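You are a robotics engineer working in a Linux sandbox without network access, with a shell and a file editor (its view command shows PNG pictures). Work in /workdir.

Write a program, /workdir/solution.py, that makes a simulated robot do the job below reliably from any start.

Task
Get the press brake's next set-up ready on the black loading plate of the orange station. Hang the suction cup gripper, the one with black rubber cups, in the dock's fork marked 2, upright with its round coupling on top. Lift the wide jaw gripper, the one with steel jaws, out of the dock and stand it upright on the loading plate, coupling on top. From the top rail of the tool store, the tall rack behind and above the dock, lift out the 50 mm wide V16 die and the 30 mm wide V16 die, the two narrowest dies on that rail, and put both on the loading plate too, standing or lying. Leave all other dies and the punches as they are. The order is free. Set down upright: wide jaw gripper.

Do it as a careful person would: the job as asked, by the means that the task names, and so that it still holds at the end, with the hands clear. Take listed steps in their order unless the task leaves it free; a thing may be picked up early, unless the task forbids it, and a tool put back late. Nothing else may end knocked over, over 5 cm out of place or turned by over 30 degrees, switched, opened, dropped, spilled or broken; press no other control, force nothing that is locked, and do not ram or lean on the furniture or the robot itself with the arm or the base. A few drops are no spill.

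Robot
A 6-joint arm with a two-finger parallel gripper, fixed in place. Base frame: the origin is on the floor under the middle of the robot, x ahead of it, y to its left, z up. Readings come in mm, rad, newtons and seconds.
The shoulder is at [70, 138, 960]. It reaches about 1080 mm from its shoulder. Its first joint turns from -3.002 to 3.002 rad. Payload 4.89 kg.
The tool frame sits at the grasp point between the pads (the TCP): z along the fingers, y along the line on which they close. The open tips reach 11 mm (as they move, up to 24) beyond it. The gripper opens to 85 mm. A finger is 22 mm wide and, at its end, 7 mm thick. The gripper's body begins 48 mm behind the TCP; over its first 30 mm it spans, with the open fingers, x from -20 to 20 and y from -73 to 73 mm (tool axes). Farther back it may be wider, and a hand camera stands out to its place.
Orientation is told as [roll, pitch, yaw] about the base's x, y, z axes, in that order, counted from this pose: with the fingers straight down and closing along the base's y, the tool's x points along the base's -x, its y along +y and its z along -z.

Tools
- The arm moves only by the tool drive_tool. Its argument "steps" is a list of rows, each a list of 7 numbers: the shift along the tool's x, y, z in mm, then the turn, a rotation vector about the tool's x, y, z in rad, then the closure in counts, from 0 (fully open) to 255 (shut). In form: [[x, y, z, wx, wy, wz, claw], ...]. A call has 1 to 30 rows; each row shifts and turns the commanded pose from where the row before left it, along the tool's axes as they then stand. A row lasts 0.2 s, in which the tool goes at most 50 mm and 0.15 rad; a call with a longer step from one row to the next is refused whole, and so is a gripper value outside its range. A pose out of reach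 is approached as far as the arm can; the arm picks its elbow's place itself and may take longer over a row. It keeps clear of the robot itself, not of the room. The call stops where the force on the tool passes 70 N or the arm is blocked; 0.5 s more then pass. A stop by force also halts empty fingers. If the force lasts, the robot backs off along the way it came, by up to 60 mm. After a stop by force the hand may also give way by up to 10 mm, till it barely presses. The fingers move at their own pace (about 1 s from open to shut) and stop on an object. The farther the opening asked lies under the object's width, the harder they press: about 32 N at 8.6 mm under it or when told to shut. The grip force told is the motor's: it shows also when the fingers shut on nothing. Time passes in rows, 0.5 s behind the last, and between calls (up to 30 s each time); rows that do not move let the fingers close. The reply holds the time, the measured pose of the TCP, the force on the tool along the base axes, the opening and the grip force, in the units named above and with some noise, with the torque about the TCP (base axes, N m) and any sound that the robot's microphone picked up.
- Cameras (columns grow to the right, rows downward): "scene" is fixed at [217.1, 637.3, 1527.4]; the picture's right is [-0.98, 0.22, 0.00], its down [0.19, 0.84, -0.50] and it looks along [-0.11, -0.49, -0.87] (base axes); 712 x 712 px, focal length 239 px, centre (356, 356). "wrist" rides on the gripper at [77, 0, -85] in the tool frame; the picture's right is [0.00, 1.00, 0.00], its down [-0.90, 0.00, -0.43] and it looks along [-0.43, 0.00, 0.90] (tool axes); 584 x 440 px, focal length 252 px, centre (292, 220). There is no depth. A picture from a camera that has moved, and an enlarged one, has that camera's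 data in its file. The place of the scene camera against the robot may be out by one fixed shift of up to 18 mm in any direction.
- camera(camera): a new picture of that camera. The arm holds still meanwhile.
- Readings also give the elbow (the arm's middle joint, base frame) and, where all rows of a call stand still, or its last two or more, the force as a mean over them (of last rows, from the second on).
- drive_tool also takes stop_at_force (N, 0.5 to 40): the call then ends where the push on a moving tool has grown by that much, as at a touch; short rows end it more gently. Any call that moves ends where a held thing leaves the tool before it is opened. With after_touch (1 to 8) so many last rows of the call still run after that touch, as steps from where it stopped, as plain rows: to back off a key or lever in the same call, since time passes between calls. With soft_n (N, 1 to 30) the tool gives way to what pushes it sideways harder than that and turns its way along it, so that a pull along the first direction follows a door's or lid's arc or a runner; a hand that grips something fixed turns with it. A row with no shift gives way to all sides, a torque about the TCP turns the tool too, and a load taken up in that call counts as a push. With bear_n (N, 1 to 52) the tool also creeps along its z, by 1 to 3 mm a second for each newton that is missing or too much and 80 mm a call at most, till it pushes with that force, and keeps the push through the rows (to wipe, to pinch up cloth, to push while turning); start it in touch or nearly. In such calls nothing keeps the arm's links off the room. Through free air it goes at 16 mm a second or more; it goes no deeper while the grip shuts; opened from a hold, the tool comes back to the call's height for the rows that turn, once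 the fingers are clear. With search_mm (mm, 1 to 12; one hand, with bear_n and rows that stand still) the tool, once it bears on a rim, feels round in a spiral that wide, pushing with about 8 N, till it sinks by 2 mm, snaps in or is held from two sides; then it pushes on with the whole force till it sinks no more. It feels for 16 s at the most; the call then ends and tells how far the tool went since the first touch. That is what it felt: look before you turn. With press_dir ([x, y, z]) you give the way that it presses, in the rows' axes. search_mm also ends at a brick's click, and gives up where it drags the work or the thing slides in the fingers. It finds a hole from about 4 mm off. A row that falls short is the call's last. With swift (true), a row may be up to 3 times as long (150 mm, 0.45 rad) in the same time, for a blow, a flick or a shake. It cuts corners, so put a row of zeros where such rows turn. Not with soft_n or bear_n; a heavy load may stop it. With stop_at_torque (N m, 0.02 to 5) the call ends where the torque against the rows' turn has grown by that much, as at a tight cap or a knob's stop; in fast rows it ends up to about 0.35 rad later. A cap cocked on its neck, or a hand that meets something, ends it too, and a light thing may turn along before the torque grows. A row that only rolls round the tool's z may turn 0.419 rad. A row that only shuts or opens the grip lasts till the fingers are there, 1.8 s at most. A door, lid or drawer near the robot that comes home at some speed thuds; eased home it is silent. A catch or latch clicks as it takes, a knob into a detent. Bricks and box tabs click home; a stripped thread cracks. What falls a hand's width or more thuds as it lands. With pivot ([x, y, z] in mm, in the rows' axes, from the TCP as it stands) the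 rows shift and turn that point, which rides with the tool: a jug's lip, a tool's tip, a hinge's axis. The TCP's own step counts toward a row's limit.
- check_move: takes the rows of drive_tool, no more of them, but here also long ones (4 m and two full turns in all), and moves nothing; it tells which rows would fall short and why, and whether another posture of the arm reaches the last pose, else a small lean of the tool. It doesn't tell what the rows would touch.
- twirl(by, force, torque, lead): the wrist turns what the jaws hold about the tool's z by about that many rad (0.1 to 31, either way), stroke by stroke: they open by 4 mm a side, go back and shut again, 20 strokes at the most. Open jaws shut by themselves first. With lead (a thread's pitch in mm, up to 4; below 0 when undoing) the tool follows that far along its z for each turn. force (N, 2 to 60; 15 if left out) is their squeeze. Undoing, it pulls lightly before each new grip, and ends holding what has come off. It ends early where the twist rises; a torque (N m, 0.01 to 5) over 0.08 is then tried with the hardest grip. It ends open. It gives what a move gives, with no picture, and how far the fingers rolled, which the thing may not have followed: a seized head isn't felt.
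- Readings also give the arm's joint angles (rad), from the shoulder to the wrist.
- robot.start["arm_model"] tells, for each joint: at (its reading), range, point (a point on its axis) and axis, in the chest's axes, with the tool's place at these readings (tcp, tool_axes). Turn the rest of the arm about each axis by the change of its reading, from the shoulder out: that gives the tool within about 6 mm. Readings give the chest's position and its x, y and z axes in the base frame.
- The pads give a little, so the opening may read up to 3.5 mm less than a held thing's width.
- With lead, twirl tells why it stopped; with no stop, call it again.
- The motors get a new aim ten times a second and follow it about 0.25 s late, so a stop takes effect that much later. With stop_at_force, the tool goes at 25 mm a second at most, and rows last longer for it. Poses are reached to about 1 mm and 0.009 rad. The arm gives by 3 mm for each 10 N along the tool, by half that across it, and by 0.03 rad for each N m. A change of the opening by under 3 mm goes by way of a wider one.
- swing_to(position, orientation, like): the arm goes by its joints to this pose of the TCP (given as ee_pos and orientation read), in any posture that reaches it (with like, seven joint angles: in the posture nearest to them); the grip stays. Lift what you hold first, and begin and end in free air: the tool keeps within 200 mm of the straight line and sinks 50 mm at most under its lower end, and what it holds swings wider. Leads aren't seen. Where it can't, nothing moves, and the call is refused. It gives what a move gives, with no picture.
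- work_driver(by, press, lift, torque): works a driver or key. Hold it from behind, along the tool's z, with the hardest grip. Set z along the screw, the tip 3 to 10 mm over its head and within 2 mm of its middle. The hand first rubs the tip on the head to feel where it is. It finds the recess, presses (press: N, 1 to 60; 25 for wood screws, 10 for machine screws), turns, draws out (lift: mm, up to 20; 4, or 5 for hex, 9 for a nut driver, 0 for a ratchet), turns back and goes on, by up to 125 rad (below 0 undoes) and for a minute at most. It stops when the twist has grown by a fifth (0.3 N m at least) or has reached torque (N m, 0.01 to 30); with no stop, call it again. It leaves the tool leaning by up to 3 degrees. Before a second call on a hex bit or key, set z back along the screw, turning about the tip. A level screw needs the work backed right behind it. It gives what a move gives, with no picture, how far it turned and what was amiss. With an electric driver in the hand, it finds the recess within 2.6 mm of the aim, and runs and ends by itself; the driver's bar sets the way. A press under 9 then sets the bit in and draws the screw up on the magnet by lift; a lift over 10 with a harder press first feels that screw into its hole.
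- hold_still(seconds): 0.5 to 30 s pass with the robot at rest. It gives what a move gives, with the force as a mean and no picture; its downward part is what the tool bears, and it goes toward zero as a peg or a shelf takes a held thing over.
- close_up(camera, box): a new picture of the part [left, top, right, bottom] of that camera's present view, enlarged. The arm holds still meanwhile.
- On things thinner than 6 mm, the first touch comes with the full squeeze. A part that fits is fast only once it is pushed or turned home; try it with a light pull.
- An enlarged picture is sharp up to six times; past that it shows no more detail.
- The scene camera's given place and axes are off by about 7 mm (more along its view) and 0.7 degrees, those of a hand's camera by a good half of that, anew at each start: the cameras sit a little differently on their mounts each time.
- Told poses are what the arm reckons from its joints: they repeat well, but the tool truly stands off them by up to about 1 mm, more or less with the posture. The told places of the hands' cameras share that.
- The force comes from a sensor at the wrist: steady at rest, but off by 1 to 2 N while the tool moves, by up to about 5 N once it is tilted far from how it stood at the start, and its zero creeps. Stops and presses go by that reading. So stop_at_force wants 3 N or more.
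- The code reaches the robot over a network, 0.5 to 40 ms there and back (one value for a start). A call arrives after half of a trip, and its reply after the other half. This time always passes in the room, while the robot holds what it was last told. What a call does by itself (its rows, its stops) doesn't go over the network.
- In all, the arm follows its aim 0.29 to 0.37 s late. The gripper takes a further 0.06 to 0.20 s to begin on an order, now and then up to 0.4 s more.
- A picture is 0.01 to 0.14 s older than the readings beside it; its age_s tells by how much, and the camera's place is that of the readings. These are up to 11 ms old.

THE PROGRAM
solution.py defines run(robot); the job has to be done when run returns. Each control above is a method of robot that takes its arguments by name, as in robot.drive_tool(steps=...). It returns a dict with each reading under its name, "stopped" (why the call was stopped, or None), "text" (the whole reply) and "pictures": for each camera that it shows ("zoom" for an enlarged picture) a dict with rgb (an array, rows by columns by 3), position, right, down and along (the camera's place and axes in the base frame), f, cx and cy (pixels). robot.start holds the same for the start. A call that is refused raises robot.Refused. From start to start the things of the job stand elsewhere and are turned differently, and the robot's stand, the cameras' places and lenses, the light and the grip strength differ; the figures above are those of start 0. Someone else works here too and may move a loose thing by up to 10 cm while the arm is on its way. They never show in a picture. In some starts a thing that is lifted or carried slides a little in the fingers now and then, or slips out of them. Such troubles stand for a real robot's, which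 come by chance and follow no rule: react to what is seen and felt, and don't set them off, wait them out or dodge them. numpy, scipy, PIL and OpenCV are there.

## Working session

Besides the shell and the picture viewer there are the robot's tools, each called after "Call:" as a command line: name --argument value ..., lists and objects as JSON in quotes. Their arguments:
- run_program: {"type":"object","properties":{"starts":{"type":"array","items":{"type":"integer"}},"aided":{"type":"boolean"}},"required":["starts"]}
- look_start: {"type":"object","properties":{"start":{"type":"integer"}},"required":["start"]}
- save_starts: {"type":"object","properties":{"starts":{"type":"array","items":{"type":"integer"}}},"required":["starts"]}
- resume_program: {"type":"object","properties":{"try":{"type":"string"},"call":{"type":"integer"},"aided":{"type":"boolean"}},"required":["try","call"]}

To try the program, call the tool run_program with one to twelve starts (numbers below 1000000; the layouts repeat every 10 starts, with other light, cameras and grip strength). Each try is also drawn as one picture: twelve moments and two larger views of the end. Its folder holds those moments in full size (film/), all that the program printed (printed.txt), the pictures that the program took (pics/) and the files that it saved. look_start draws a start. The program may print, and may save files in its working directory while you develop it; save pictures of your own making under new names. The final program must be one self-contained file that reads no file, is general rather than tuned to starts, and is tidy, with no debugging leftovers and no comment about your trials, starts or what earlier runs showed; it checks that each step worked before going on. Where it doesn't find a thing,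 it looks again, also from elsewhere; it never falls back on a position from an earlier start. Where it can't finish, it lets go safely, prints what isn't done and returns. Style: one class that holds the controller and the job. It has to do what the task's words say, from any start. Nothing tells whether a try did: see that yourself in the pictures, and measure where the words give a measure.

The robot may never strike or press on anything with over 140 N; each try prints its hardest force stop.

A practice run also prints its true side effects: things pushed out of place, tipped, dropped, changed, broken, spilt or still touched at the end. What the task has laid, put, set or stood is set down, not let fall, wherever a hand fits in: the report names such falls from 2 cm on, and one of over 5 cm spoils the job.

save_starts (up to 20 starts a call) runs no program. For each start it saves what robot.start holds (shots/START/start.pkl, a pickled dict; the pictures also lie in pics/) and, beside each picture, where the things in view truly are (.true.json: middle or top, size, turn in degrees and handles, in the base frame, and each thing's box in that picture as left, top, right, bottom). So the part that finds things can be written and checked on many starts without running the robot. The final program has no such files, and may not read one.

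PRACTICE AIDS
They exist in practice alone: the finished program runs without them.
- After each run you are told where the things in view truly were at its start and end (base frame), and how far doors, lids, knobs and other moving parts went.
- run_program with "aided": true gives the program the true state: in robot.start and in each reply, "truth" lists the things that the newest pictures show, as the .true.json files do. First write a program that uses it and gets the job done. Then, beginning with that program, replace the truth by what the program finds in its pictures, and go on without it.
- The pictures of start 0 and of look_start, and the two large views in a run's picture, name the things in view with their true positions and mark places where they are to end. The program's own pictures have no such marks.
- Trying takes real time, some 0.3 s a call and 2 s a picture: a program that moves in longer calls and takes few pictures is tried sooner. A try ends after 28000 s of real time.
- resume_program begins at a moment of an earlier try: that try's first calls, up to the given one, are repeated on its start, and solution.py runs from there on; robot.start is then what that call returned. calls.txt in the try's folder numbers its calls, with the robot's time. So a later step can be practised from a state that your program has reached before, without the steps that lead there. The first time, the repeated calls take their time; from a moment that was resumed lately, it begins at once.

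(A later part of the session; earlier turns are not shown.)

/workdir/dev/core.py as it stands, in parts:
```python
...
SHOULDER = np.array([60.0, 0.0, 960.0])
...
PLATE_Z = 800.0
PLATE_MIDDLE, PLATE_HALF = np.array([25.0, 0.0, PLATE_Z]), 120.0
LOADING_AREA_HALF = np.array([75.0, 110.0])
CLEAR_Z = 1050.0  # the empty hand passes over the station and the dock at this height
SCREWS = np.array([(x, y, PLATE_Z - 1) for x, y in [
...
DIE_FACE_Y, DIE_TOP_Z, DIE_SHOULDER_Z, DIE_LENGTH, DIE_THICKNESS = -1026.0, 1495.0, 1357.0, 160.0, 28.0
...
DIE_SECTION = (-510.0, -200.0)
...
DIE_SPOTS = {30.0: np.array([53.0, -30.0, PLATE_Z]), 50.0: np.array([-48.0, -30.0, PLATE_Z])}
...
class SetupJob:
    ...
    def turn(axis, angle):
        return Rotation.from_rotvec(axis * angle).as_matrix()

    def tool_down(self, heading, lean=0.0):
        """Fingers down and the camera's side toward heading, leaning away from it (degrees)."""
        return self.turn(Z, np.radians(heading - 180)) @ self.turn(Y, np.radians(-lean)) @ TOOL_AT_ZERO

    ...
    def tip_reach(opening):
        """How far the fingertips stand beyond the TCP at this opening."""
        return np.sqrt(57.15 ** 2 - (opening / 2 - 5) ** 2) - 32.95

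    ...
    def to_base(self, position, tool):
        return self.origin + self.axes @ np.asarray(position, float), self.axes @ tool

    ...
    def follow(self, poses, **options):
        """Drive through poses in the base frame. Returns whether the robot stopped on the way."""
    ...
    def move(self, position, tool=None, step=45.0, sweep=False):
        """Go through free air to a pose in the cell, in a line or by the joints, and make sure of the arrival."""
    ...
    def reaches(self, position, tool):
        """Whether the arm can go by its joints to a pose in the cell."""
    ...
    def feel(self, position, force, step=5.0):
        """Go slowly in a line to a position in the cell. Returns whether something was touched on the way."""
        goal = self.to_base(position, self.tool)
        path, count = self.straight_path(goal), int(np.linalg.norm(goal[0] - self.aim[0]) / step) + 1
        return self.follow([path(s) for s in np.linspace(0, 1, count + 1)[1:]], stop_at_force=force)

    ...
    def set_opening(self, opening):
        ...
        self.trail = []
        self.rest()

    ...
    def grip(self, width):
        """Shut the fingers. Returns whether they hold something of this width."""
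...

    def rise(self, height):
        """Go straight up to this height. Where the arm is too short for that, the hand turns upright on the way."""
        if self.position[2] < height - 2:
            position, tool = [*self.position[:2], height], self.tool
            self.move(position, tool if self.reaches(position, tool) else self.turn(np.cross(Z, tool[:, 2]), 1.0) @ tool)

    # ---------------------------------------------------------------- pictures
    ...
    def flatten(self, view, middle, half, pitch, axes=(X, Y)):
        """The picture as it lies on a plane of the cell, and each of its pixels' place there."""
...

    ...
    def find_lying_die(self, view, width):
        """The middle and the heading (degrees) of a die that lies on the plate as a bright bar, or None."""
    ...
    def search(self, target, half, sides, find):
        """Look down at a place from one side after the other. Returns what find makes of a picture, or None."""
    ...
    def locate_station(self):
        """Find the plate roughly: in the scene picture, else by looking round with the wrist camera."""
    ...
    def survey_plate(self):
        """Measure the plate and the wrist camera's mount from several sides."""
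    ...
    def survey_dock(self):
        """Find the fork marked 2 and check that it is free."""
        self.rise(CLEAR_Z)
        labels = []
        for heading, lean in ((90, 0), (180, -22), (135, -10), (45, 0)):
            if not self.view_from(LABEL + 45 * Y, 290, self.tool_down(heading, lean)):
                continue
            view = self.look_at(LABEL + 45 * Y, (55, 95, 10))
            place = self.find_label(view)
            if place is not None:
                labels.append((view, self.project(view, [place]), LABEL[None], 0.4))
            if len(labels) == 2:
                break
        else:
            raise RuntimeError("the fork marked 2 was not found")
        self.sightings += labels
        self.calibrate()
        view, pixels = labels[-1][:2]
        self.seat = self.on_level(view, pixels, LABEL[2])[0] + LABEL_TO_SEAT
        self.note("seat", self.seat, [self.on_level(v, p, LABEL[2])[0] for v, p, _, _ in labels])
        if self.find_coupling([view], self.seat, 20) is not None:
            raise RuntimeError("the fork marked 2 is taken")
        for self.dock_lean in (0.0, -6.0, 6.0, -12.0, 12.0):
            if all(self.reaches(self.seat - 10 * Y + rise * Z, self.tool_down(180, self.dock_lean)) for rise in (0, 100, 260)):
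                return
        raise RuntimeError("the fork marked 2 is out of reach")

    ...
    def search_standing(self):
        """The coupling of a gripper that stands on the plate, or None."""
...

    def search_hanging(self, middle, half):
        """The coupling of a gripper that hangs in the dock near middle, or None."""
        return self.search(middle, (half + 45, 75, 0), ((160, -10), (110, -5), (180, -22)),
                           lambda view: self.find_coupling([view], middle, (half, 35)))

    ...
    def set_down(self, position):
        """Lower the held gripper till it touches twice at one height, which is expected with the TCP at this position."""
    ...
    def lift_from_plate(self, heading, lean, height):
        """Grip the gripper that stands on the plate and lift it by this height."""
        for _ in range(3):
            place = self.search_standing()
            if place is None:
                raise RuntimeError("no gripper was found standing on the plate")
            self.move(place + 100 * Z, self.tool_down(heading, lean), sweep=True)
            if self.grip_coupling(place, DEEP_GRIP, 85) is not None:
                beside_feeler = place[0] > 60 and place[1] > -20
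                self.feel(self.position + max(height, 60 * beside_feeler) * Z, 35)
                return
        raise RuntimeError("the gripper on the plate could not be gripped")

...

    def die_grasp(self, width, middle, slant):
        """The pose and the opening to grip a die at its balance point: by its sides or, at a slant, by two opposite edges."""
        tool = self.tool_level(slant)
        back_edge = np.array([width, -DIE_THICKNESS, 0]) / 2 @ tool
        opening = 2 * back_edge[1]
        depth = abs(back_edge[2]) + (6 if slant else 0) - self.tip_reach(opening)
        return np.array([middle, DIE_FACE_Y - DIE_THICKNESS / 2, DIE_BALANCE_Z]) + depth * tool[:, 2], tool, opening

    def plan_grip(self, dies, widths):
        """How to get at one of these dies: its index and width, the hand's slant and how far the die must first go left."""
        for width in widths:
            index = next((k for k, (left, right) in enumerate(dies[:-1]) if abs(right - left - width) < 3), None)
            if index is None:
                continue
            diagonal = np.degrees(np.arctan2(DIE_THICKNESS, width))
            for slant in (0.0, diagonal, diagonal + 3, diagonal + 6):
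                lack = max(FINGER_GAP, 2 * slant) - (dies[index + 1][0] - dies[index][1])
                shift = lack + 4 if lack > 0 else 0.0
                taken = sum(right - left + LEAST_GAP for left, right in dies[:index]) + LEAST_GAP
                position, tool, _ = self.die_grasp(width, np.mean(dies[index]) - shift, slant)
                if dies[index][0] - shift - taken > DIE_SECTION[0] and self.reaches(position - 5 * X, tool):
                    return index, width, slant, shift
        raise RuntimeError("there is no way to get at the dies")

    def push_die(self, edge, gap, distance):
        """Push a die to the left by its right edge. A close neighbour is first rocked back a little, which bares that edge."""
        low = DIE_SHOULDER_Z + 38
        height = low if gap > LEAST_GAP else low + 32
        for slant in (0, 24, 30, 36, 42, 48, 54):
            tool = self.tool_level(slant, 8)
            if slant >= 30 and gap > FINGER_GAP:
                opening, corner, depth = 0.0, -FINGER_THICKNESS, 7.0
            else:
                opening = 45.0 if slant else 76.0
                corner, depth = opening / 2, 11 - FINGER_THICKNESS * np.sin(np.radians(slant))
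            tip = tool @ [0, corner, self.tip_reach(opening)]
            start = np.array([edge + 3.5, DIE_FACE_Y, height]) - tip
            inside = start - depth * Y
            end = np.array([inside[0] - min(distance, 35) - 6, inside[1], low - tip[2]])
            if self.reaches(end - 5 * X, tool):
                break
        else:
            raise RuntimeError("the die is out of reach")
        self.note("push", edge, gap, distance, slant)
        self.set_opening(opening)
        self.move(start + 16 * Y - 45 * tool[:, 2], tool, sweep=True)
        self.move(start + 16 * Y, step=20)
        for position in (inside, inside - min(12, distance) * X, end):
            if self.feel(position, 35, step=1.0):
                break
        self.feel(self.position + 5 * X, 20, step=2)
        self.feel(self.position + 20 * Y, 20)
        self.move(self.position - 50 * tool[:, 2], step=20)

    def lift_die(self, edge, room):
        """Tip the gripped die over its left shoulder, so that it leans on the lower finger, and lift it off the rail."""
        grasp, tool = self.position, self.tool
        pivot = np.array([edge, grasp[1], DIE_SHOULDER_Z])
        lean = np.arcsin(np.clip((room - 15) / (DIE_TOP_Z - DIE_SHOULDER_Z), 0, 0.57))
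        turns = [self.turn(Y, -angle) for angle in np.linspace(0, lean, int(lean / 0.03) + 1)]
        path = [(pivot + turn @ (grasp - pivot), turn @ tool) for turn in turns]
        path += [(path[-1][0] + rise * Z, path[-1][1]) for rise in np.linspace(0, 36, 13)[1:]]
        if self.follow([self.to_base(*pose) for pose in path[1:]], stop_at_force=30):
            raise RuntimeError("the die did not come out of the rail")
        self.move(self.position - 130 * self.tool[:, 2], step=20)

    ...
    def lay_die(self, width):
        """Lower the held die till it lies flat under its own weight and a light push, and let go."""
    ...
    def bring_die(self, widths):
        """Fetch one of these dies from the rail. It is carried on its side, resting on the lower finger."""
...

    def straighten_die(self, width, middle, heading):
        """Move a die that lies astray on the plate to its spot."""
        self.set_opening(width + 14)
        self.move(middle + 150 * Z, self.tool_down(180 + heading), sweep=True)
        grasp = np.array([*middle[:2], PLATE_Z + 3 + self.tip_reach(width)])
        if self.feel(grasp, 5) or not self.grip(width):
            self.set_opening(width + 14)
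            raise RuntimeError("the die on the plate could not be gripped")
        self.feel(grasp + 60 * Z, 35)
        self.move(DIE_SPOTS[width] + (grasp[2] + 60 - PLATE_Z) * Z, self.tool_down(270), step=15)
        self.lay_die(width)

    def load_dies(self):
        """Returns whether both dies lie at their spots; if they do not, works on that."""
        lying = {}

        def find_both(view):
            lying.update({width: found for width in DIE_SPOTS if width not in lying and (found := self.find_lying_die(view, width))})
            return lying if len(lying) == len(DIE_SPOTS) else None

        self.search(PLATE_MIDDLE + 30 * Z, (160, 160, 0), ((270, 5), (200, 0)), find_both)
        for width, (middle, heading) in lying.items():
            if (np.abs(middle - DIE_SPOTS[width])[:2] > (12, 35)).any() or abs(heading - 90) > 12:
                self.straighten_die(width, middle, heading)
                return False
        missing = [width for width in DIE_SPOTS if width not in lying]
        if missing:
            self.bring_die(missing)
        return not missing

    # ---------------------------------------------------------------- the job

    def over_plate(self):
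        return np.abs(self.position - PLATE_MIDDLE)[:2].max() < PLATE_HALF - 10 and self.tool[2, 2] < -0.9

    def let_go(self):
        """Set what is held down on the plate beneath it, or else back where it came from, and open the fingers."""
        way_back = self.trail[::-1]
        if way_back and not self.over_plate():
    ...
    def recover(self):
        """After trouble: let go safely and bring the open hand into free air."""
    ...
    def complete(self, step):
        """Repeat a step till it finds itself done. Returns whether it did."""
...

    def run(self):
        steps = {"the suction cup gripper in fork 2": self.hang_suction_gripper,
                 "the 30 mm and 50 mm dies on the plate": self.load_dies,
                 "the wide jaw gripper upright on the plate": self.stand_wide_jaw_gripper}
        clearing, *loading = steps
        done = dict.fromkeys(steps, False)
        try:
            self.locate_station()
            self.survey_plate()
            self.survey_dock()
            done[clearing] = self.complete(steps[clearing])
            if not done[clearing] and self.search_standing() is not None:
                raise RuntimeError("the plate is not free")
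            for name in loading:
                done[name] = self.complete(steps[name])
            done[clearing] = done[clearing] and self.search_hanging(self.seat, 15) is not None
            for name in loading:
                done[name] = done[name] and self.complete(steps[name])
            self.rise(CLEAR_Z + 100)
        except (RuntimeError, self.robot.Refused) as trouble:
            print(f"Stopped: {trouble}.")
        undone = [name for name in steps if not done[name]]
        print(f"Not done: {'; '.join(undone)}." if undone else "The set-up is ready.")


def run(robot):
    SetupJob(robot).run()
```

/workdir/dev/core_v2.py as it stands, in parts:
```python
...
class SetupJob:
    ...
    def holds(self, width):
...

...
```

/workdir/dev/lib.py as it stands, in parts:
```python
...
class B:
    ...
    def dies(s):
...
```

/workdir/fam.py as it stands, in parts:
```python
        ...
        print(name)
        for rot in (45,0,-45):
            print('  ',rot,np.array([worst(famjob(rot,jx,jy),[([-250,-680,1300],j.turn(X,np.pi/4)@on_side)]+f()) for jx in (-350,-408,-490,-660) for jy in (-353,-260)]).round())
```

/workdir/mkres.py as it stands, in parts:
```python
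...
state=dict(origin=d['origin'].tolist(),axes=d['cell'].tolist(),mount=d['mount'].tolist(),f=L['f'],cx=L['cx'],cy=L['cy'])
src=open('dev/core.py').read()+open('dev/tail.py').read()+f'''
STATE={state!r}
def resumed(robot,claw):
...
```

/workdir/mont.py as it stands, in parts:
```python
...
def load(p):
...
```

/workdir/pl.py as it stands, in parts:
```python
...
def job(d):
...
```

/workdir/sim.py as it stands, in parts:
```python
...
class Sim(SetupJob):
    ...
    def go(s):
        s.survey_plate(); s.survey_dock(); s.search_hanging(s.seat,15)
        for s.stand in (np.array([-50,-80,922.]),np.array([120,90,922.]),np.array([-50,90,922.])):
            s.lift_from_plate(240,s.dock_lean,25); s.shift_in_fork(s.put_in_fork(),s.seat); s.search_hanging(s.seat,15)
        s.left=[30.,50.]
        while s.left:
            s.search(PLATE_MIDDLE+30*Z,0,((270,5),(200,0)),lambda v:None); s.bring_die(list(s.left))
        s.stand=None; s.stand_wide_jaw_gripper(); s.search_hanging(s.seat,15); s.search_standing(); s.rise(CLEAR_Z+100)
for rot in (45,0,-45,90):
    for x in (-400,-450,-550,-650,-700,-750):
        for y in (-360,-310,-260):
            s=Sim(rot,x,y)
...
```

```bash
cd /workdir; python3 - <<'E'
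s=open('dev/core.py').read()
s=s.replace('''        """Go straight up to this height. Where the arm is too short for that, the hand turns upright on the way."""
        if self.position[2] < height - 2:
            position, tool = [*self.position[:2], height], self.tool
            self.move(position, tool if self.reaches(position, tool) else self.turn(np.cross(Z, tool[:, 2]), 1.0) @ tool)
''','''        """Go straight up to this height. Where the arm is too short for that, the hand is drawn in on the way."""
        if self.position[2] < height - 2:
            position, tool = np.array([*self.position[:2], height]), self.tool
            if not self.reaches(position, tool):
                inward = (self.axes.T @ (SHOULDER - self.origin) - position) * [1, 1, 0]
                position += 90 * inward / np.linalg.norm(inward)
            self.move(position, tool)
''')
s=s.replace('''            self.move(place + 100 * Z, self.tool_down(heading, lean), sweep=True)
            if self.grip_coupling''','''            self.move(place + 65 * Z, self.tool_down(heading, lean), sweep=True)
            if self.grip_coupling''')
s=s.replace('''                if dies[index][0] - shift - taken > DIE_SECTION[0] and self.reaches(position - 5 * X, tool):
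''','''                if dies[index][0] - shift - taken > DIE_SECTION[0] and self.works_at(position, tool):
''')
s=s.replace('''            if self.reaches(end - 5 * X, tool):
''','''            if self.works_at(end, tool):
''')
s=s.replace('''    def die_grasp(self''','''    def works_at(self, position, tool):
        """Whether the hand reaches a pose at the rail, and the way back from it, with something to spare."""
        return all(self.reaches(position - 5 * X - back * tool[:, 2], tool) for back in (0, 60))

    def die_grasp(self''')
a=s.index("        lean = np.arcsin(np.clip((room"); b=s.index("        if self.follow([self.to_base(*pose) for pose in path[1:]]")
s=s[:a]+'''        for lean in np.arcsin(np.clip((room - 15) / (DIE_TOP_Z - DIE_SHOULDER_Z), 0, 0.57)) * np.array([1, 0.5, 0]):
            turns = [self.turn(Y, -angle) for angle in np.linspace(0, lean, int(lean / 0.03) + 1)]
            path = [(pivot + turn @ (grasp - pivot), turn @ tool) for turn in turns]
            path += [(path[-1][0] + rise * Z, path[-1][1]) for rise in np.linspace(0, 36, 13)[1:]]
            if lean == 0 or self.works_at(*path[-1]):
                break
'''+s[b:]
s=s.replace("self.move(self.position - 130 * self.tool[:, 2], step=20)","self.move(self.position - 60 * self.tool[:, 2], step=15)")
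s=s.replace("((90, 0), (180, -22), (135, -10), (45, 0)):","((90, 0), (180, -22), (135, -10), (45, 0), (170, -35), (150, -35)):")
s=s.replace("((160, -10), (110, -5), (180, -22)),","((160, -10), (110, -5), (180, -25)),")
open('dev/core.py','w').write(s)
t=open('sim.py').read()
t=t.replace("np.array([120,90,922.])","np.array([60,100,922.]),np.array([125,-60,922.])").replace("(45,0,-45,90)","(45,0,-45)").replace("(-400,-450,-550,-650,-700,-750)","(-400,-450,-500,-550,-650,-700,-750)").replace("(-360,-310,-260)","(-310,-260,-210)")
open('sim.py','w').write(t)
E
python3 sim.py | grep -v "^-45 -[45]"
```

```text
45 -400 -310  lean 0.0 [(30, 0), (50, 0)] 3 [1. 2.] {}
45 -400 -260  lean 0.0 [(30, 0), (50, 0)] 3 [1.1 2. ] {}
45 -400 -210 the wide jaw gripper was not found in the dock lean 0.0 [(30, 0), (50, 0)] 3 [1.1 2. ] {'lift_from_plate/go': 14, 'set_opening/grip_coupling': 14, 'grip_coupling/lift_from_plate': 14, 'rise/lay_die': -76}
45 -450 -310  lean 0.0 [(30, 0), (50, 0)] 3 [1.1 1.9] {}
45 -450 -260  lean 0.0 [(30, 0), (50, 0)] 3 [1.2 1.9] {}
45 -450 -210  lean 0.0 [(30, 0), (50, 0)] 3 [1.2 1.9] {}
45 -500 -310  lean 0.0 [(30, 0), (50, 0)] 3 [1.2 1.9] {}
45 -500 -260  lean 0.0 [(30, 0), (50, 0)] 3 [1.2 1.9] {}
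45 -500 -210  lean 0.0 [(30, 0), (50, 0)] 3 [1.3 1.9] {}
45 -550 -310  lean 0.0 [(30, 0), (50, 0)] 3 [1.2 2. ] {}
45 -550 -260  lean 0.0 [(30, 0), (50, 0)] 3 [1.2 1.9] {}
45 -550 -210  lean 0.0 [(30, 0), (50, 0)] 3 [1.2 1.9] {}
45 -650 -310  lean 0.0 [(30, 0), (50, 0)] 3 [1.2 2.1] {}
45 -650 -260  lean 0.0 [(30, 0), (50, 0)] 3 [1.2 2.1] {}
45 -650 -210  lean 0.0 [(30, 0), (50, 0)] 3 [1.2 2. ] {}
45 -700 -310  lean 0.0 [(30, 0), (50, 0)] 3 [1.2 2.2] {}
45 -700 -260  lean 0.0 [(30, 0), (50, 0)] 3 [1.2 2.2] {}
45 -700 -210  lean 0.0 [(30, 0), (50, 0)] 3 [1.2 2.1] {}
45 -750 -310 a pose is out of the arm's reach lean 0.0 [] 0 [1.2 1.9] {}
45 -750 -260  lean 0.0 [(30, 0), (50, 0)] 3 [1.2 2.3] {}
45 -750 -210  lean 0.0 [(30, 0), (50, 0)] 3 [1.2 2.2] {}
0 -400 -310  lean -6.0 [(30, 43), (50, 29)] 6 [1.2 2.2] {'put_in_fork/go': 22, 'rise/put_in_fork': 19, 'shift_in_fork/go': 18, 'push_die/push_die': 35, 'bring_die/go': 12}
0 -400 -260  lean 0.0 [(30, 43), (50, 0)] 4 [1.2 2.3] {'put_in_fork/go': 7, 'lift_die/take_die': 35, 'bring_die/go': 28}
0 -400 -210  lean 0.0 [(30, 43), (50, 0)] 4 [1.2 2.3] {'put_in_fork/go': 32, 'push_die/push_die': 36}
0 -450 -310  lean 0.0 [(30, 43), (50, 0)] 4 [1.2 2.4] {}
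0 -450 -260  lean 0.0 [(30, 0), (50, 0)] 3 [1.2 2. ] {}
0 -450 -210  lean 0.0 [(30, 0), (50, 0)] 3 [1.2 2. ] {'lift_die/take_die': 33, 'bring_die/go': 34}
0 -500 -310  lean 0.0 [(30, 0), (50, 0)] 3 [1.2 1.9] {}
0 -500 -260  lean 0.0 [(30, 0), (50, 0)] 3 [1.3 1.9] {}
0 -500 -210  lean 0.0 [(30, 0), (50, 0)] 3 [1.3 1.9] {}
0 -550 -310  lean 0.0 [(30, 0), (50, 0)] 3 [1.2 1.9] {}
0 -550 -260  lean 0.0 [(30, 0), (50, 0)] 3 [1.2 1.9] {}
0 -550 -210  lean 0.0 [(30, 0), (50, 0)] 3 [1.3 1.9] {}
0 -650 -310  lean 0.0 [(30, 0), (50, 0)] 3 [1.2 2. ] {}
0 -650 -260  lean 0.0 [(30, 0), (50, 0)] 3 [1.2 2. ] {}
0 -650 -210  lean 0.0 [(30, 0), (50, 0)] 3 [1.3 2. ] {}
0 -700 -310  lean 0.0 [(30, 0), (50, 0)] 3 [1.2 2.2] {}
0 -700 -260  lean 0.0 [(30, 0), (50, 0)] 3 [1.2 2.1] {}
0 -700 -210  lean 0.0 [(30, 0), (50, 0)] 3 [1.3 2. ] {}
0 -750 -310  lean 0.0 [(30, 0), (50, 0)] 3 [1.2 2.2] {}
0 -750 -260  lean 0.0 [(30, 0), (50, 0)] 3 [1.2 2.2] {}
0 -750 -210  lean 0.0 [(30, 0), (50, 0)] 3 [1.2 2.1] {}
-45 -650 -310 the fork marked 2 is out of reach lean 12.0 [] 0 [1.2 2. ] {}
-45 -650 -260 the fork marked 2 is out of reach lean 12.0 [] 0 [1.3 2. ] {}
-45 -650 -210 the fork marked 2 is out of reach lean 12.0 [] 0 [1.3 2. ] {}
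-45 -700 -310  lean -6.0 [(30, 46), (50, 32)] 6 [1.2 2.9] {'push_die/push_die': 33}
-45 -700 -260  lean -12.0 [(30, 43), (50, 29)] 6 [1.2 2.8] {'push_die/push_die': 35, 'lift_die/take_die': -99}
-45 -700 -210 the fork marked 2 is out of reach lean 12.0 [] 0 [1.3 2. ] {}
-45 -750 -310 a pose is out of the arm's reach lean 0.0 [(30, 43), (50, 29)] 6 [1.2 2.8] {'survey_rail/take_die': 35, 'set_opening/push_die': 35, 'push_die/push_die': 35, 'set_opening/take_die': 35, 'take_die/bring_die': 35}
-45 -750 -260 there is no way to get at the dies lean 0.0 [(50, 29)] 5 [1.2 2.6] {'lift_die/take_die': -99}
-45 -750 -210 there is no way to get at the dies lean -6.0 [] 0 [1.3 2.6] {}
```

```bash
cd /workdir; python3 - <<'E'
s=open('dev/core.py').read()
s=s.replace('''            position, tool = np.array([*self.position[:2], height]), self.tool
            if not self.reaches(position, tool):
                inward = (self.axes.T @ (SHOULDER - self.origin) - position) * [1, 1, 0]
                position += 90 * inward / np.linalg.norm(inward)
            self.move(position, tool)
''','''            position = np.array([*self.position[:2], height])
            outward = (position - self.axes.T @ (SHOULDER - self.origin)) * [1, 1, 0]
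            if np.linalg.norm(outward) > 650 and not self.reaches(position, self.tool):
                position -= 0.12 * outward
            self.move(position)
''')
open('dev/core.py','w').write(s)
E
tail -4 runs/041_start52/calls.txt; ls runs/041_start52/v*.pkl | tail -1; cat > dev/x1.py <<'E'
def experiment(robot):
    j=resumed(robot,0)
    # turn and shift the 30 mm die, shift the wide jaw gripper, then let the program mend it
    j.set_opening(44); j.move([53,-28,1000],j.tool_down(270),sweep=True); j.feel([53,-28,826],5); print(j.grip(30)); j.feel([53,-28,880],35)
    j.move([70,-75,880],j.tool_down(270+65),step=15); j.lay_die(30.)
    j.lift_from_plate(270,0,60); j.move([60,75,980]); j.set_down(np.array([60,75,916.])); j.set_opening(85); j.move(j.position+70*Z)
    print(j.complete(j.load_dies), j.complete(j.stand_wide_jaw_gripper)); j.rise(1150)
E
python3 mkres.py 041_start52 30 dev/x1.py
```

```text
231 418.5 s drive_tool
232 418.5 s close_up
233 418.6 s check_move
234 420.3 s drive_tool
runs/041_start52/v033.pkl
```

Call:
resume_program --try "041_start52" --call 234

```text
start 52: the program ran to its end; ended at 447 s after 9 calls; force stops 0; side effects: top die is still touched; picture: runs/043_start52/film.png
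truly, at the start (base frame, mm): suction cup gripper middle [725.0, 314.0, 867.0], turned -163.0 degrees; second gripper fork top [394.0, -432.0, 668.0], turned 180.0 degrees; wide jaw gripper middle [545.0, -432.0, 735.0], turned -180.0 degrees; black loading plate top [700.0, 260.0, 800.0], turned 180.0 degrees; vee-sixteen die middle [345.0, -780.0, 1415.0], turned 180.0 degrees; vee-sixteen die middle [284.0, -780.0, 1415.0], turned 180.0 degrees
truly, at the end (base frame, mm): suction cup gripper middle [395.0, -434.0, 735.0], turned 134.0 degrees; second gripper fork top [394.0, -432.0, 668.0], turned 180.0 degrees; wide jaw gripper middle [707.0, 338.0, 867.0], turned -91.0 degrees; black loading plate top [700.0, 260.0, 800.0], turned 180.0 degrees; vee-sixteen die middle [652.0, 234.0, 814.0], turned -180.0 degrees; vee-sixteen die middle [762.0, 262.0, 814.0], turned -179.0 degrees; thickness feeler arm middle [792.0, 366.0, 808.0], turned to -0.0 degrees (shut 0.0, open 40.0)
truly, parts that move: thickness feeler arm turns from 0 (shut) to 40 (open) degrees: -0 at the start, -0 to -0 on the way, -0 at the end; tool lift slides from 0 (shut) to 420 (open) mm: -0 at the start, -0 to -0 on the way, -0 at the end
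False
435.9 feel/experiment/run [ 52. -29. 853.] stopped in row 3: the held thing left the tool; the commanded pose is now the measured one None
Traceback (most recent call last):
  File "solution.py", line 1001, in run
    experiment(robot)
    ~~~~~~~~~~^^^^^^^
  File "solution.py", line 995, in experiment
    j.move([70,-75,880],j.tool_down(270+65),step=15); j.lay_die(30.)
                                                      ~~~~~~~~~^^^^^
  File "solution.py", line 820, in lay_die
    raise RuntimeError("the die met something on its way down")
RuntimeError: the die met something on its way down
```

```bash
cd /workdir; cut -c1-230 runs/043_start52/log.txt
```

```text
 422.2 rest/set_opening/experiment                [  13.5  -14.3 1150.7] e [0. 0. 0.] F [ 0.3  0.8 -0.3] T [-0.1   0.06  0.02] w 45.3 0.0  
 424.7 move/experiment                            [ 53.  -29.2 999.6] e [-0.  -1.2 -0.4] F [-0.6  0.5  0. ] T [-0.07 -0.08  0.01] w 45.3 0.0  
 432.5 feel/experiment/run                        [ 53.4 -28.8 848.7] e [0. 0. 0.] F [-0.6 -0.1 -0.5] T [ 0.01 -0.09  0.01] w 45.3 0.0 stopped in row 3: the force on the tool changed by as much as was asked; the commanded pose now
 434.8 rest/set_opening/grip                      [ 52.  -28.6 852.2] e [-1.4  0.2  3.5] F [-3.4 -0.6  8.4] T [0.   0.1  0.05] w 0.0 22.5  
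 435.9 feel/experiment/run                        [ 51.9 -28.6 853.1] e [0. 0. 0.] F [ 0.1 -0.1  0.4] T [0.   0.02 0.  ] w 0.0 22.9 stopped in row 3: the held thing left the tool; the commanded pose is now the measured one 
 442.6 move/experiment                            [ 69.8 -74.3 880. ] e [-0.2  0.7  0. ] F [-0.3  0.2  0. ] T [-0.04 -0.03  0.01] w 0.0 23.3  
 447.2 feel/lay_die/experiment                    [ 69.5 -74.4 852.3] e [0. 0. 0.] F [0.  0.4 1.4] T [-0.07 -0.02  0.01] w 0.0 23.1 stopped in row 20: the force on the tool changed by as much as was asked; the commanded pose now l
    die down [ 69.52 -74.44 852.34]
```

View /workdir/runs/043_start52/film.png

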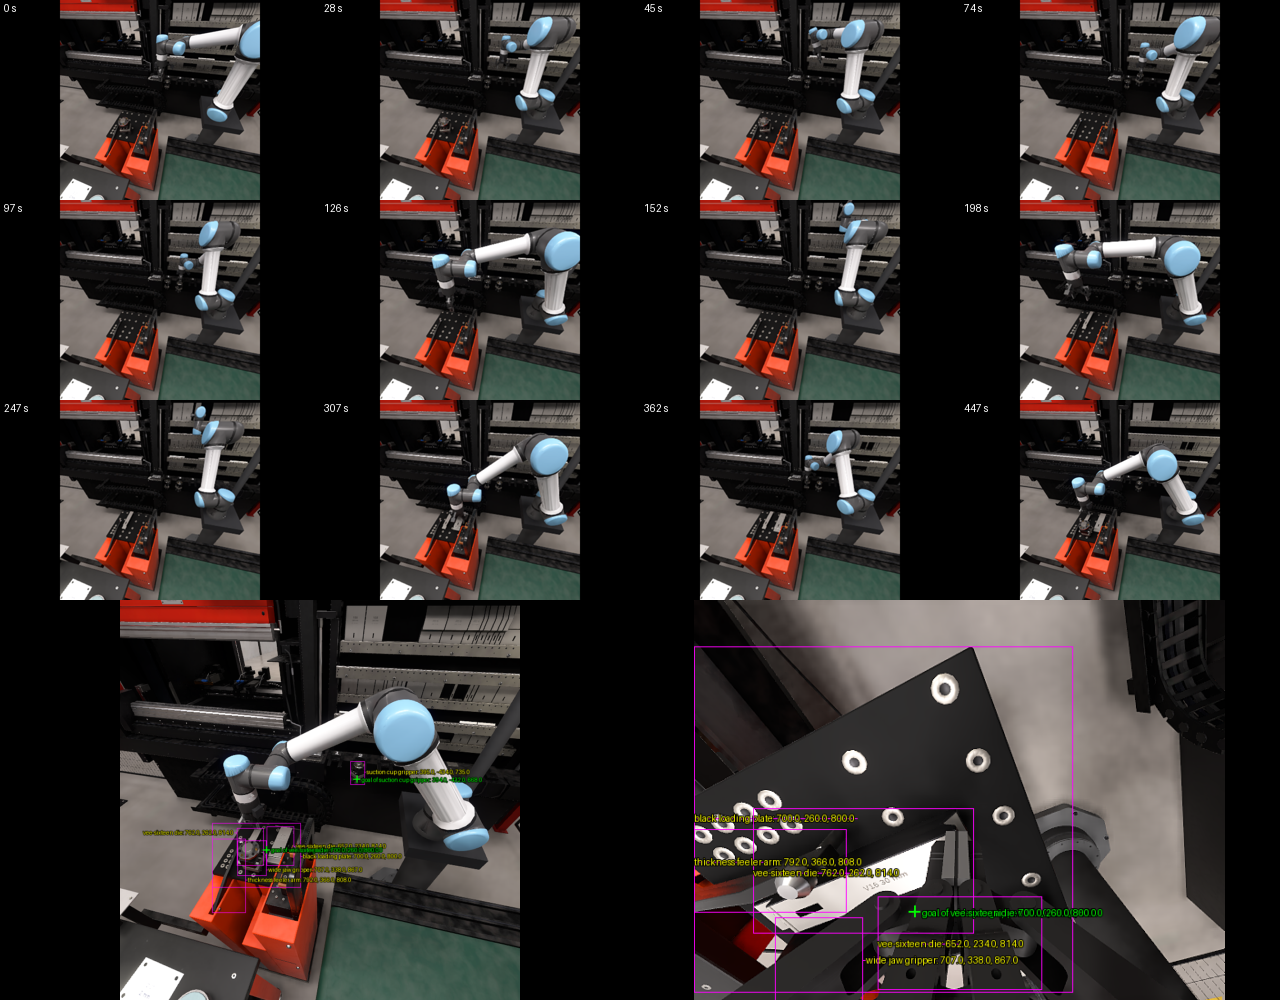

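```bash
cd /workdir; python3 - <<'E'
import json,glob
seen=set()
for f in glob.glob('shots/*/pics/*.true.json')+glob.glob('shots/*/*.true.json'):
    d=json.load(open(f))
    for t in (d if isinstance(d,list) else d.get('things',[])):
        if t['name'] not in seen and ('gripper' in t['name'] or 'plate' in t['name']):
            seen.add(t['name']); print({k:v for k,v in t.items() if k!='box'})
E
python3 - <<'E'
import sys; sys.path.insert(0,'/workdir'); import os; os.chdir('/workdir')
from pl import *
ims=[]
for f in ('runs/041_start52/v032.pkl','runs/041_start65/'+sorted(os.listdir('runs/041_start65'))[-2],'runs/041_start57/'+sorted(os.listdir('runs/041_start57'))[-2]):
    d=pickle.load(open(f,'rb')); j=job(d)
    im,_=j.flatten(d,np.array([25,0,815.]),150,0.7); ims.append((255*(im[::-1]/255)**0.6).astype(np.uint8))
cv2.imwrite('v/a.png',np.hstack(ims)[...,::-1])
E
```

```text
{'name': 'suction cup gripper', 'centre': [132.0, 542.0, 867.0], 'size': [68.0, 68.0, 134.0], 'yaw': -132.0, 'tilt': 0, 'foot_top_z': [800.0, 934.0]}
{'name': 'second gripper fork', 'top': [372.0, -168.0, 668.0], 'size': [90.0, 80.0], 'yaw': -135.0}
{'name': 'wide jaw gripper', 'centre': [479.0, -62.0, 735.0], 'size': [68.0, 68.0, 134.0], 'yaw': -135.0, 'tilt': 0, 'foot_top_z': [668.0, 802.0]}
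{'name': 'black loading plate', 'top': [714.0, -276.0, 800.0], 'size': [150.0, 220.0], 'yaw': 135.0}
```

View /workdir/v/a.png

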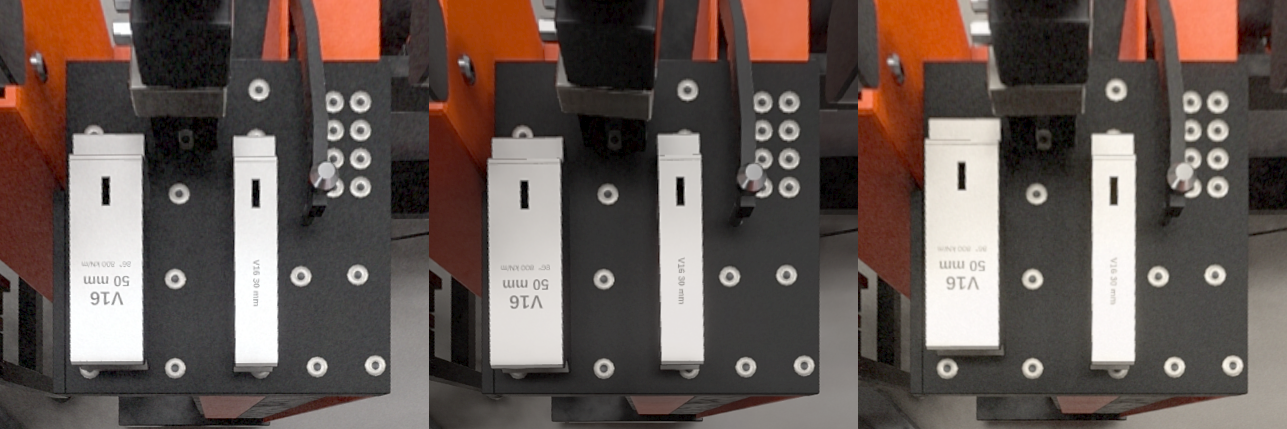

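```bash
cd /workdir; python3 - <<'E'
s=open('dev/core.py').read()
a=s.index("    def load_dies(self"); b=s.index("    # ---------------------------------------------------------------- the job")
s=s[:a]+'''    def search_lying(self):
        """The middle and the heading of each die that lies on the plate, by its width."""
        lying = {}

        def find_both(view):
            for width in DIE_SPOTS.keys() - lying.keys():
                found = self.find_lying_die(view, width)
                if found:
                    lying[width] = found
            return lying if len(lying) == len(DIE_SPOTS) else None

        self.search(PLATE_MIDDLE + 30 * Z, (160, 160, 0), ((270, 5), (200, 0)), find_both)
        return lying

    def load_dies(self, keep_room=True):
        """Returns whether both dies lie on the loading area, leaving room for the rest if asked; if not, works on that."""
        lying = self.search_lying()
        for width, (middle, heading) in lying.items():
            off_spot = (np.abs(middle - DIE_SPOTS[width])[:2] > (11, 35)).any() or abs(heading - 90) > 12
            if off_spot and (keep_room or (np.abs(middle[:2]) > LOADING_AREA_HALF - 10).any()):
                self.straighten_die(width, middle, heading)
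                return False
        missing = [width for width in DIE_SPOTS if width not in lying]
        if missing:
            self.bring_die(missing)
        return not missing

'''+s[b:]
a=s.index("    def run(self):"); b=s.index("def run(robot):")
s=s[:a]+'''    def run(self):
        """Clear the plate, load it, and look once more whether each part still holds."""
        hung = loaded = stood = False
        try:
            self.locate_station()
            self.survey_plate()
            self.survey_dock()
            hung = self.complete(self.hang_suction_gripper)
            if not hung and self.search_standing() is not None:
                raise RuntimeError("the plate is not free")
            loaded = self.complete(self.load_dies)
            stood = self.complete(self.stand_wide_jaw_gripper)
            hung = hung and self.search_hanging(self.seat, 15) is not None
            loaded = loaded and self.complete(lambda: self.load_dies(keep_room=False))
            stood = stood and self.complete(self.stand_wide_jaw_gripper)
            self.rise(CLEAR_Z + 100)
        except (RuntimeError, self.robot.Refused) as trouble:
            print(f"Stopped: {trouble}.")
        parts = {"the suction cup gripper in fork 2": hung, "the 30 mm and 50 mm dies on the plate": loaded,
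                 "the wide jaw gripper upright on the plate": stood}
        undone = [name for name, done in parts.items() if not done]
        print(f"Not done: {'; '.join(undone)}." if undone else "The set-up is ready.")


'''+s[b:]
open('dev/core.py','w').write(s)
E
cat > dev/x1.py <<'E'
def experiment(robot):
    j=resumed(robot,0)
    keep=DIE_SPOTS[30.].copy()
    DIE_SPOTS[30.]=np.array([90.,-75,800])
    td=j.tool_down
    # misplace the 30 mm die with the program's own routine, turned as well
    orig=j.lay_die
    def lay(w):
        j.move(j.position,td(270+55),step=15); orig(w)
    j.lay_die=lay
    for _ in range(3):
        m,h=j.search_lying()[30.]
        try: j.straighten_die(30.,m,h); break
        except RuntimeError as e: print(e); j.recover()
    j.lay_die=orig; DIE_SPOTS[30.]=keep
    print(j.search_lying())
    j.lift_from_plate(270,0,60); j.move([7,105,980]); j.set_down(np.array([7,105,916.])); j.set_opening(85); j.move(j.position+70*Z)
    print(j.complete(lambda: j.load_dies(False)), j.complete(j.stand_wide_jaw_gripper)); j.rise(1150)
E
python3 mkres.py 041_start52 30 dev/x1.py
```

```text
(no output)
```

Call:
resume_program --try "041_start52" --call 234

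```text
start 52: the program ran to its end; ended at 569 s after 95 calls; force stops 0; side effects: none; picture: runs/044_start52/film.png
truly, at the start (base frame, mm): suction cup gripper middle [725.0, 314.0, 867.0], turned -163.0 degrees; second gripper fork top [394.0, -432.0, 668.0], turned 180.0 degrees; wide jaw gripper middle [545.0, -432.0, 735.0], turned -180.0 degrees; black loading plate top [700.0, 260.0, 800.0], turned 180.0 degrees; vee-sixteen die middle [345.0, -780.0, 1415.0], turned 180.0 degrees; vee-sixteen die middle [284.0, -780.0, 1415.0], turned 180.0 degrees
truly, at the end (base frame, mm): suction cup gripper middle [395.0, -434.0, 735.0], turned 134.0 degrees; second gripper fork top [394.0, -432.0, 668.0], turned 180.0 degrees; wide jaw gripper middle [706.0, 339.0, 867.0], turned -91.0 degrees; black loading plate top [700.0, 260.0, 800.0], turned 180.0 degrees; vee-sixteen die middle [652.0, 234.0, 814.0], turned -180.0 degrees; vee-sixteen die middle [760.0, 262.0, 814.0], turned -180.0 degrees; thickness feeler arm middle [792.0, 366.0, 808.0], turned to -0.0 degrees (shut 0.0, open 40.0)
truly, parts that move: thickness feeler arm turns from 0 (shut) to 40 (open) degrees: -0 at the start, -0 to -0 on the way, -0 at the end
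the die on the plate could not be gripped
the die on the plate could not be gripped
the die on the plate could not be gripped
{50.0: (array([-47. , -28.5, 828. ]), 90), 30.0: (array([ 61. ,  -4.5, 828. ]), 90)}
True True
```

```bash
cd /workdir; cut -c1-200 runs/044_start52/log.txt | head -48
```

```text
 422.9 move/view_from                             [  24.7  -68.1 1011.4] e [-0.2 -0.4 -0.6] F [-0.1 -0.2  0.9] T [-0.   -0.01  0.01] w 85.1 0.1  
  pic 1 wrist 395
    lying 50.0 0.94 (array([-47. , -28.5, 828. ]), 90)
    lying 30.0 0.96 (array([ 52., -33., 828.]), 90)
 425.2 rest/set_opening/straighten_die            [  24.7  -68.  1011.4] e [-0.2 -0.3 -0.6] F [-0.2 -0.4  0.8] T [ 0.04 -0.02  0.  ] w 45.3 0.1  
 427.1 move/straighten_die                        [ 51.1 -33.4 977.6] e [-0.9 -0.4 -0.4] F [-0.3 -0.5  0.3] T [ 0.07 -0.03  0.02] w 45.3 0.2  
 433.3 feel/straighten_die/experiment             [ 52.3 -33.4 849.7] e [0. 0. 0.] F [0.  0.8 1.3] T [-0.06 -0.02  0.03] w 45.3 0.0 stopped in row 29: the force on the tool changed by as much as was a
 434.6 rest/set_opening/straighten_die            [ 52.3 -33.5 849.8] e [-0.  -0.1  0.1] F [0.1 1.1 1.4] T [-0.07 -0.06  0.03] w 45.3 0.0  
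 435.9 rest/recover/experiment                    [ 52.3 -33.5 849.8] e [-0.  -0.1  0.1] F [0.6 0.8 1.4] T [-0.04  0.    0.03] w 45.3 0.5  
 440.0 feel/recover/experiment                    [ 51.4 -33.5 929.3] e [-0.9  0.  -0.5] F [ 0.1 -0.  -0.1] T [-0.02  0.03 -0.01] w 45.3 0.1  
 442.1 move/rise                                  [  51.2  -33.5 1049.6] e [-0.2  0.  -0.4] F [0.3 0.5 0.1] T [-0.1   0.04  0.  ] w 45.3 0.0  
 444.2 rest/set_opening/recover                   [  51.2  -33.4 1049.6] e [-0.2  0.1 -0.4] F [0.  0.4 0.2] T [-0.08  0.01  0.  ] w 85.1 0.0  
 446.1 move/view_from                             [  24.7  -67.8 1012.2] e [-0.2 -0.1  0.2] F [-0.3  0.2  0.5] T [-0.05 -0.03  0.  ] w 85.1 0.0  
  pic 2 wrist 396
    lying 50.0 0.94 (array([-47. , -28.5, 828. ]), 90)
    lying 30.0 0.91 (array([ 61. ,  -4.5, 828. ]), 90)
 448.6 rest/set_opening/straighten_die            [  24.6  -67.7 1012.2] e [-0.3  0.   0.2] F [-0.3  0.5  0.5] T [-0.1  -0.03  0.  ] w 45.3 0.0  
 450.5 move/straighten_die                        [ 60.8  -4.8 977.7] e [-0.2 -0.3 -0.3] F [-0.3  0.   0.5] T [-0.02 -0.06  0.01] w 45.3 0.1  
 455.8 feel/straighten_die/experiment             [ 60.8  -4.8 872.2] e [0. 0. 0.] F [-0.2  0.8  1.7] T [-0.08 -0.06  0.02] w 45.3 0.4 stopped in row 24: the force on the tool changed by as much as wa
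 457.1 rest/set_opening/straighten_die            [ 61.   -4.8 872.3] e [ 0.2 -0.   0.1] F [-0.7  0.4  1. ] T [-0.07 -0.04  0.02] w 45.3 0.1  
 458.4 rest/recover/experiment                    [ 61.   -4.7 872.3] e [0.2 0.1 0.1] F [-0.6  0.4  1.2] T [-0.07 -0.04  0.02] w 45.3 0.1  
 462.5 feel/recover/experiment                    [ 60.5  -4.6 952.3] e [-0.5  0.1  0. ] F [-0.7  0.  -0.1] T [-0.02 -0.09  0.  ] w 45.3 0.2  
 464.6 move/rise                                  [  60.1   -4.7 1049.2] e [-0.4 -0.1 -0.8] F [-0.5  0.  -0.2] T [-0.   -0.05  0.01] w 45.3 0.0  
 466.5 rest/set_opening/recover                   [  60.1   -4.7 1049.2] e [-0.4 -0.1 -0.8] F [-0.4  0.1 -0.2] T [-0.03 -0.04  0.  ] w 85.1 0.1  
 468.4 move/view_from                             [  24.6  -67.5 1011.8] e [-0.3  0.2 -0.2] F [-0.3  0.3 -0.1] T [-0.06 -0.05  0.  ] w 85.1 0.0  
  pic 3 wrist 396
    lying 50.0 0.94 (array([-47. , -28.5, 828. ]), 90)
    lying 30.0 0.92 (array([ 61. ,  -4.5, 828. ]), 90)
 470.7 rest/set_opening/straighten_die            [  24.6  -67.4 1011.8] e [-0.3  0.3 -0.2] F [-0.5  0.3 -0.6] T [-0.05 -0.07  0.01] w 45.3 0.0  
 472.7 move/straighten_die                        [ 59.8  -4.2 977.5] e [-1.2  0.3 -0.5] F [-0.3 -0.3  0.1] T [ 0.04 -0.03  0.02] w 45.3 0.0  
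 478.0 feel/straighten_die/experiment             [ 60.5  -4.2 872. ] e [0. 0. 0.] F [-1.  -0.2  1.4] T [ 0.01 -0.06  0.02] w 45.3 0.1 stopped in row 24: the force on the tool changed by as much as wa
 479.3 rest/set_opening/straighten_die            [ 60.6  -4.2 872. ] e [ 0.1 -0.   0. ] F [-0.6  0.   1.1] T [ 0.01 -0.04  0.01] w 45.3 0.0  
 480.6 rest/recover/experiment                    [ 60.7  -4.2 872. ] e [ 0.2 -0.   0. ] F [-0.5  0.   1. ] T [-0.   -0.02  0.01] w 45.3 0.1  
 484.6 feel/recover/experiment                    [ 60.9  -4.4 952. ] e [ 0.2 -0.2  0. ] F [ 0.   0.  -0.1] T [-0.02  0.01  0.01] w 45.3 0.1  
 486.8 move/rise                                  [  60.4   -4.4 1049.4] e [-0.5  0.  -0.6] F [-0.3  0.  -0.5] T [-0.02 -0.04  0.01] w 45.3 0.0  
 488.6 rest/set_opening/recover                   [  60.4   -4.4 1049.3] e [-0.5  0.  -0.7] F [-0.3  0.1 -0.3] T [-0.04 -0.02  0.03] w 85.1 0.1  
 490.6 move/view_from                             [  24.3  -68.  1011.7] e [-0.6 -0.3 -0.3] F [-0.1 -0.5  0.1] T [ 0.05 -0.01  0.  ] w 85.1 0.1  
  pic 4 wrist 395
    lying 50.0 0.94 (array([-47. , -28.5, 828. ]), 90)
    lying 30.0 0.91 (array([ 61. ,  -4.5, 828. ]), 90)
 492.7 move/rise                                  [  24.   -68.  1049.5] e [-0.3  0.  -0.5] F [-0.2 -0.1 -0.2] T [-0.04  0.   -0.01] w 85.1 0.0  
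 495.2 move/view_from                             [  15.2  -15.8 1115.4] e [-0.6 -0.1  0.1] F [0.3 0.3 0. ] T [-0.05  0.04  0.02] w 85.1 0.0  
  pic 5 wrist 301
    coupling 0.85 [  8.2  76.8 922. ]
 497.8 move/lift_from_plate                       [  7.5  77.  986.7] e [-0.7  0.2 -0.3] F [-0.4  0.4  0.4] T [-0.06 -0.03  0.01] w 85.1 0.0  
 499.1 rest/set_opening/grip_coupling             [  7.6  77.  986.8] e [-0.6  0.2 -0.2] F [-0.3  0.3  0.6] T [-0.05 -0.02  0.01] w 85.1 0.1  
 500.7 move/grip_coupling                         [  7.9  76.9 981.5] e [-0.3  0.1 -0.5] F [-0.7  0.2  0.6] T [-0.05 -0.09  0.01] w 85.1 0.0  
  pic 6 wrist 796
```

```bash
cd /workdir; python3 - <<'E'
s=open('dev/core.py').read()
a=s.index("    def straighten_die(self"); b=s.index("    def search_lying(self")
s=s[:a]+'''    def straighten_die(self, width, middle, heading):
        """Move a die that lies astray on the plate to its spot, gripping it where the fingers clear the feeler."""
        tool = self.tool_down(180 + heading)
        for along in (0, 15, -15, 30, -30):
            fingers = middle + along * tool[:, 0] + np.outer([-1, 1], tool[:, 1]) * (width / 2 + 10) - FEELER_END
            if np.hypot(fingers[:, 0], np.minimum(fingers[:, 1], 0)).min() > 16:
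                break
        hold = along * X + (3 + self.tip_reach(width)) * Z
        grasp = np.array([*middle[:2], PLATE_Z]) + along * tool[:, 0] + hold[2] * Z
        self.set_opening(width + 12)
        self.move(grasp + 150 * Z, tool, sweep=True)
        if self.feel(grasp, 5) or not self.grip(width):
            self.set_opening(width + 12)
            raise RuntimeError("the die on the plate could not be gripped")
        self.feel(grasp + 60 * Z, 35)
        self.move(DIE_SPOTS[width] - along * Y + (grasp[2] + 60 - PLATE_Z) * Z, self.tool_down(270), step=15)
        self.lay_die(width)

'''+s[b:]
s=s.replace('''        hold = along * X + (3 + self.tip_reach(width)) * Z
        grasp = np.array([*middle[:2], PLATE_Z]) + along * tool[:, 0] + hold[2] * Z
''','''        grasp = np.array([*middle[:2], PLATE_Z + 3 + self.tip_reach(width)]) + along * tool[:, 0]
''')
s=s.replace('''CLEAR_Z = 1050.0''','''FEELER_END = np.array([91.0, -15.0, PLATE_Z])  # the thickness feeler's arm runs from here to the plate's far edge
CLEAR_Z = 1050.0''')
s=s.replace("beside_feeler = place[0] > 60 and place[1] > -20","beside_feeler = (place - FEELER_END > -30).all()")
open('dev/core.py','w').write(s)
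E
python3 mkres.py 041_start52 30 dev/x1.py
```

```text
(no output)
```

Call:
resume_program --try "041_start52" --call 234

```text
start 52: the program ran to its end; ended at 638 s after 117 calls; force stops 0; side effects: none; picture: runs/045_start52/film.png
truly, at the start (base frame, mm): suction cup gripper middle [725.0, 314.0, 867.0], turned -163.0 degrees; second gripper fork top [394.0, -432.0, 668.0], turned 180.0 degrees; wide jaw gripper middle [545.0, -432.0, 735.0], turned -180.0 degrees; black loading plate top [700.0, 260.0, 800.0], turned 180.0 degrees; vee-sixteen die middle [345.0, -780.0, 1415.0], turned 180.0 degrees; vee-sixteen die middle [284.0, -780.0, 1415.0], turned 180.0 degrees
truly, at the end (base frame, mm): suction cup gripper middle [395.0, -434.0, 735.0], turned 134.0 degrees; second gripper fork top [394.0, -432.0, 668.0], turned 180.0 degrees; wide jaw gripper middle [707.0, 340.0, 867.0], turned -94.0 degrees; black loading plate top [700.0, 260.0, 800.0], turned 180.0 degrees; vee-sixteen die middle [652.0, 234.0, 814.0], turned -180.0 degrees; vee-sixteen die middle [751.0, 226.0, 814.0], turned -180.0 degrees; thickness feeler arm middle [792.0, 366.0, 808.0], turned to -0.0 degrees (shut 0.0, open 40.0)
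truly, parts that move: thickness feeler arm turns from 0 (shut) to 40 (open) degrees: -0 at the start, -0 to -0 on the way, -0 at the end
the die on the plate could not be gripped
slip at [ 61. -35. 887.]
the held thing slipped out of the fingers
463.0 rest/recover/experiment [ 60. -35. 886.] stopped in row 3: the held thing left the tool; the commanded pose is now the measured one None
{50.0: (array([-47. , -28.5, 828. ]), 90), 30.0: (array([ 82. , -70.5, 828. ]), 146)}
True True
```

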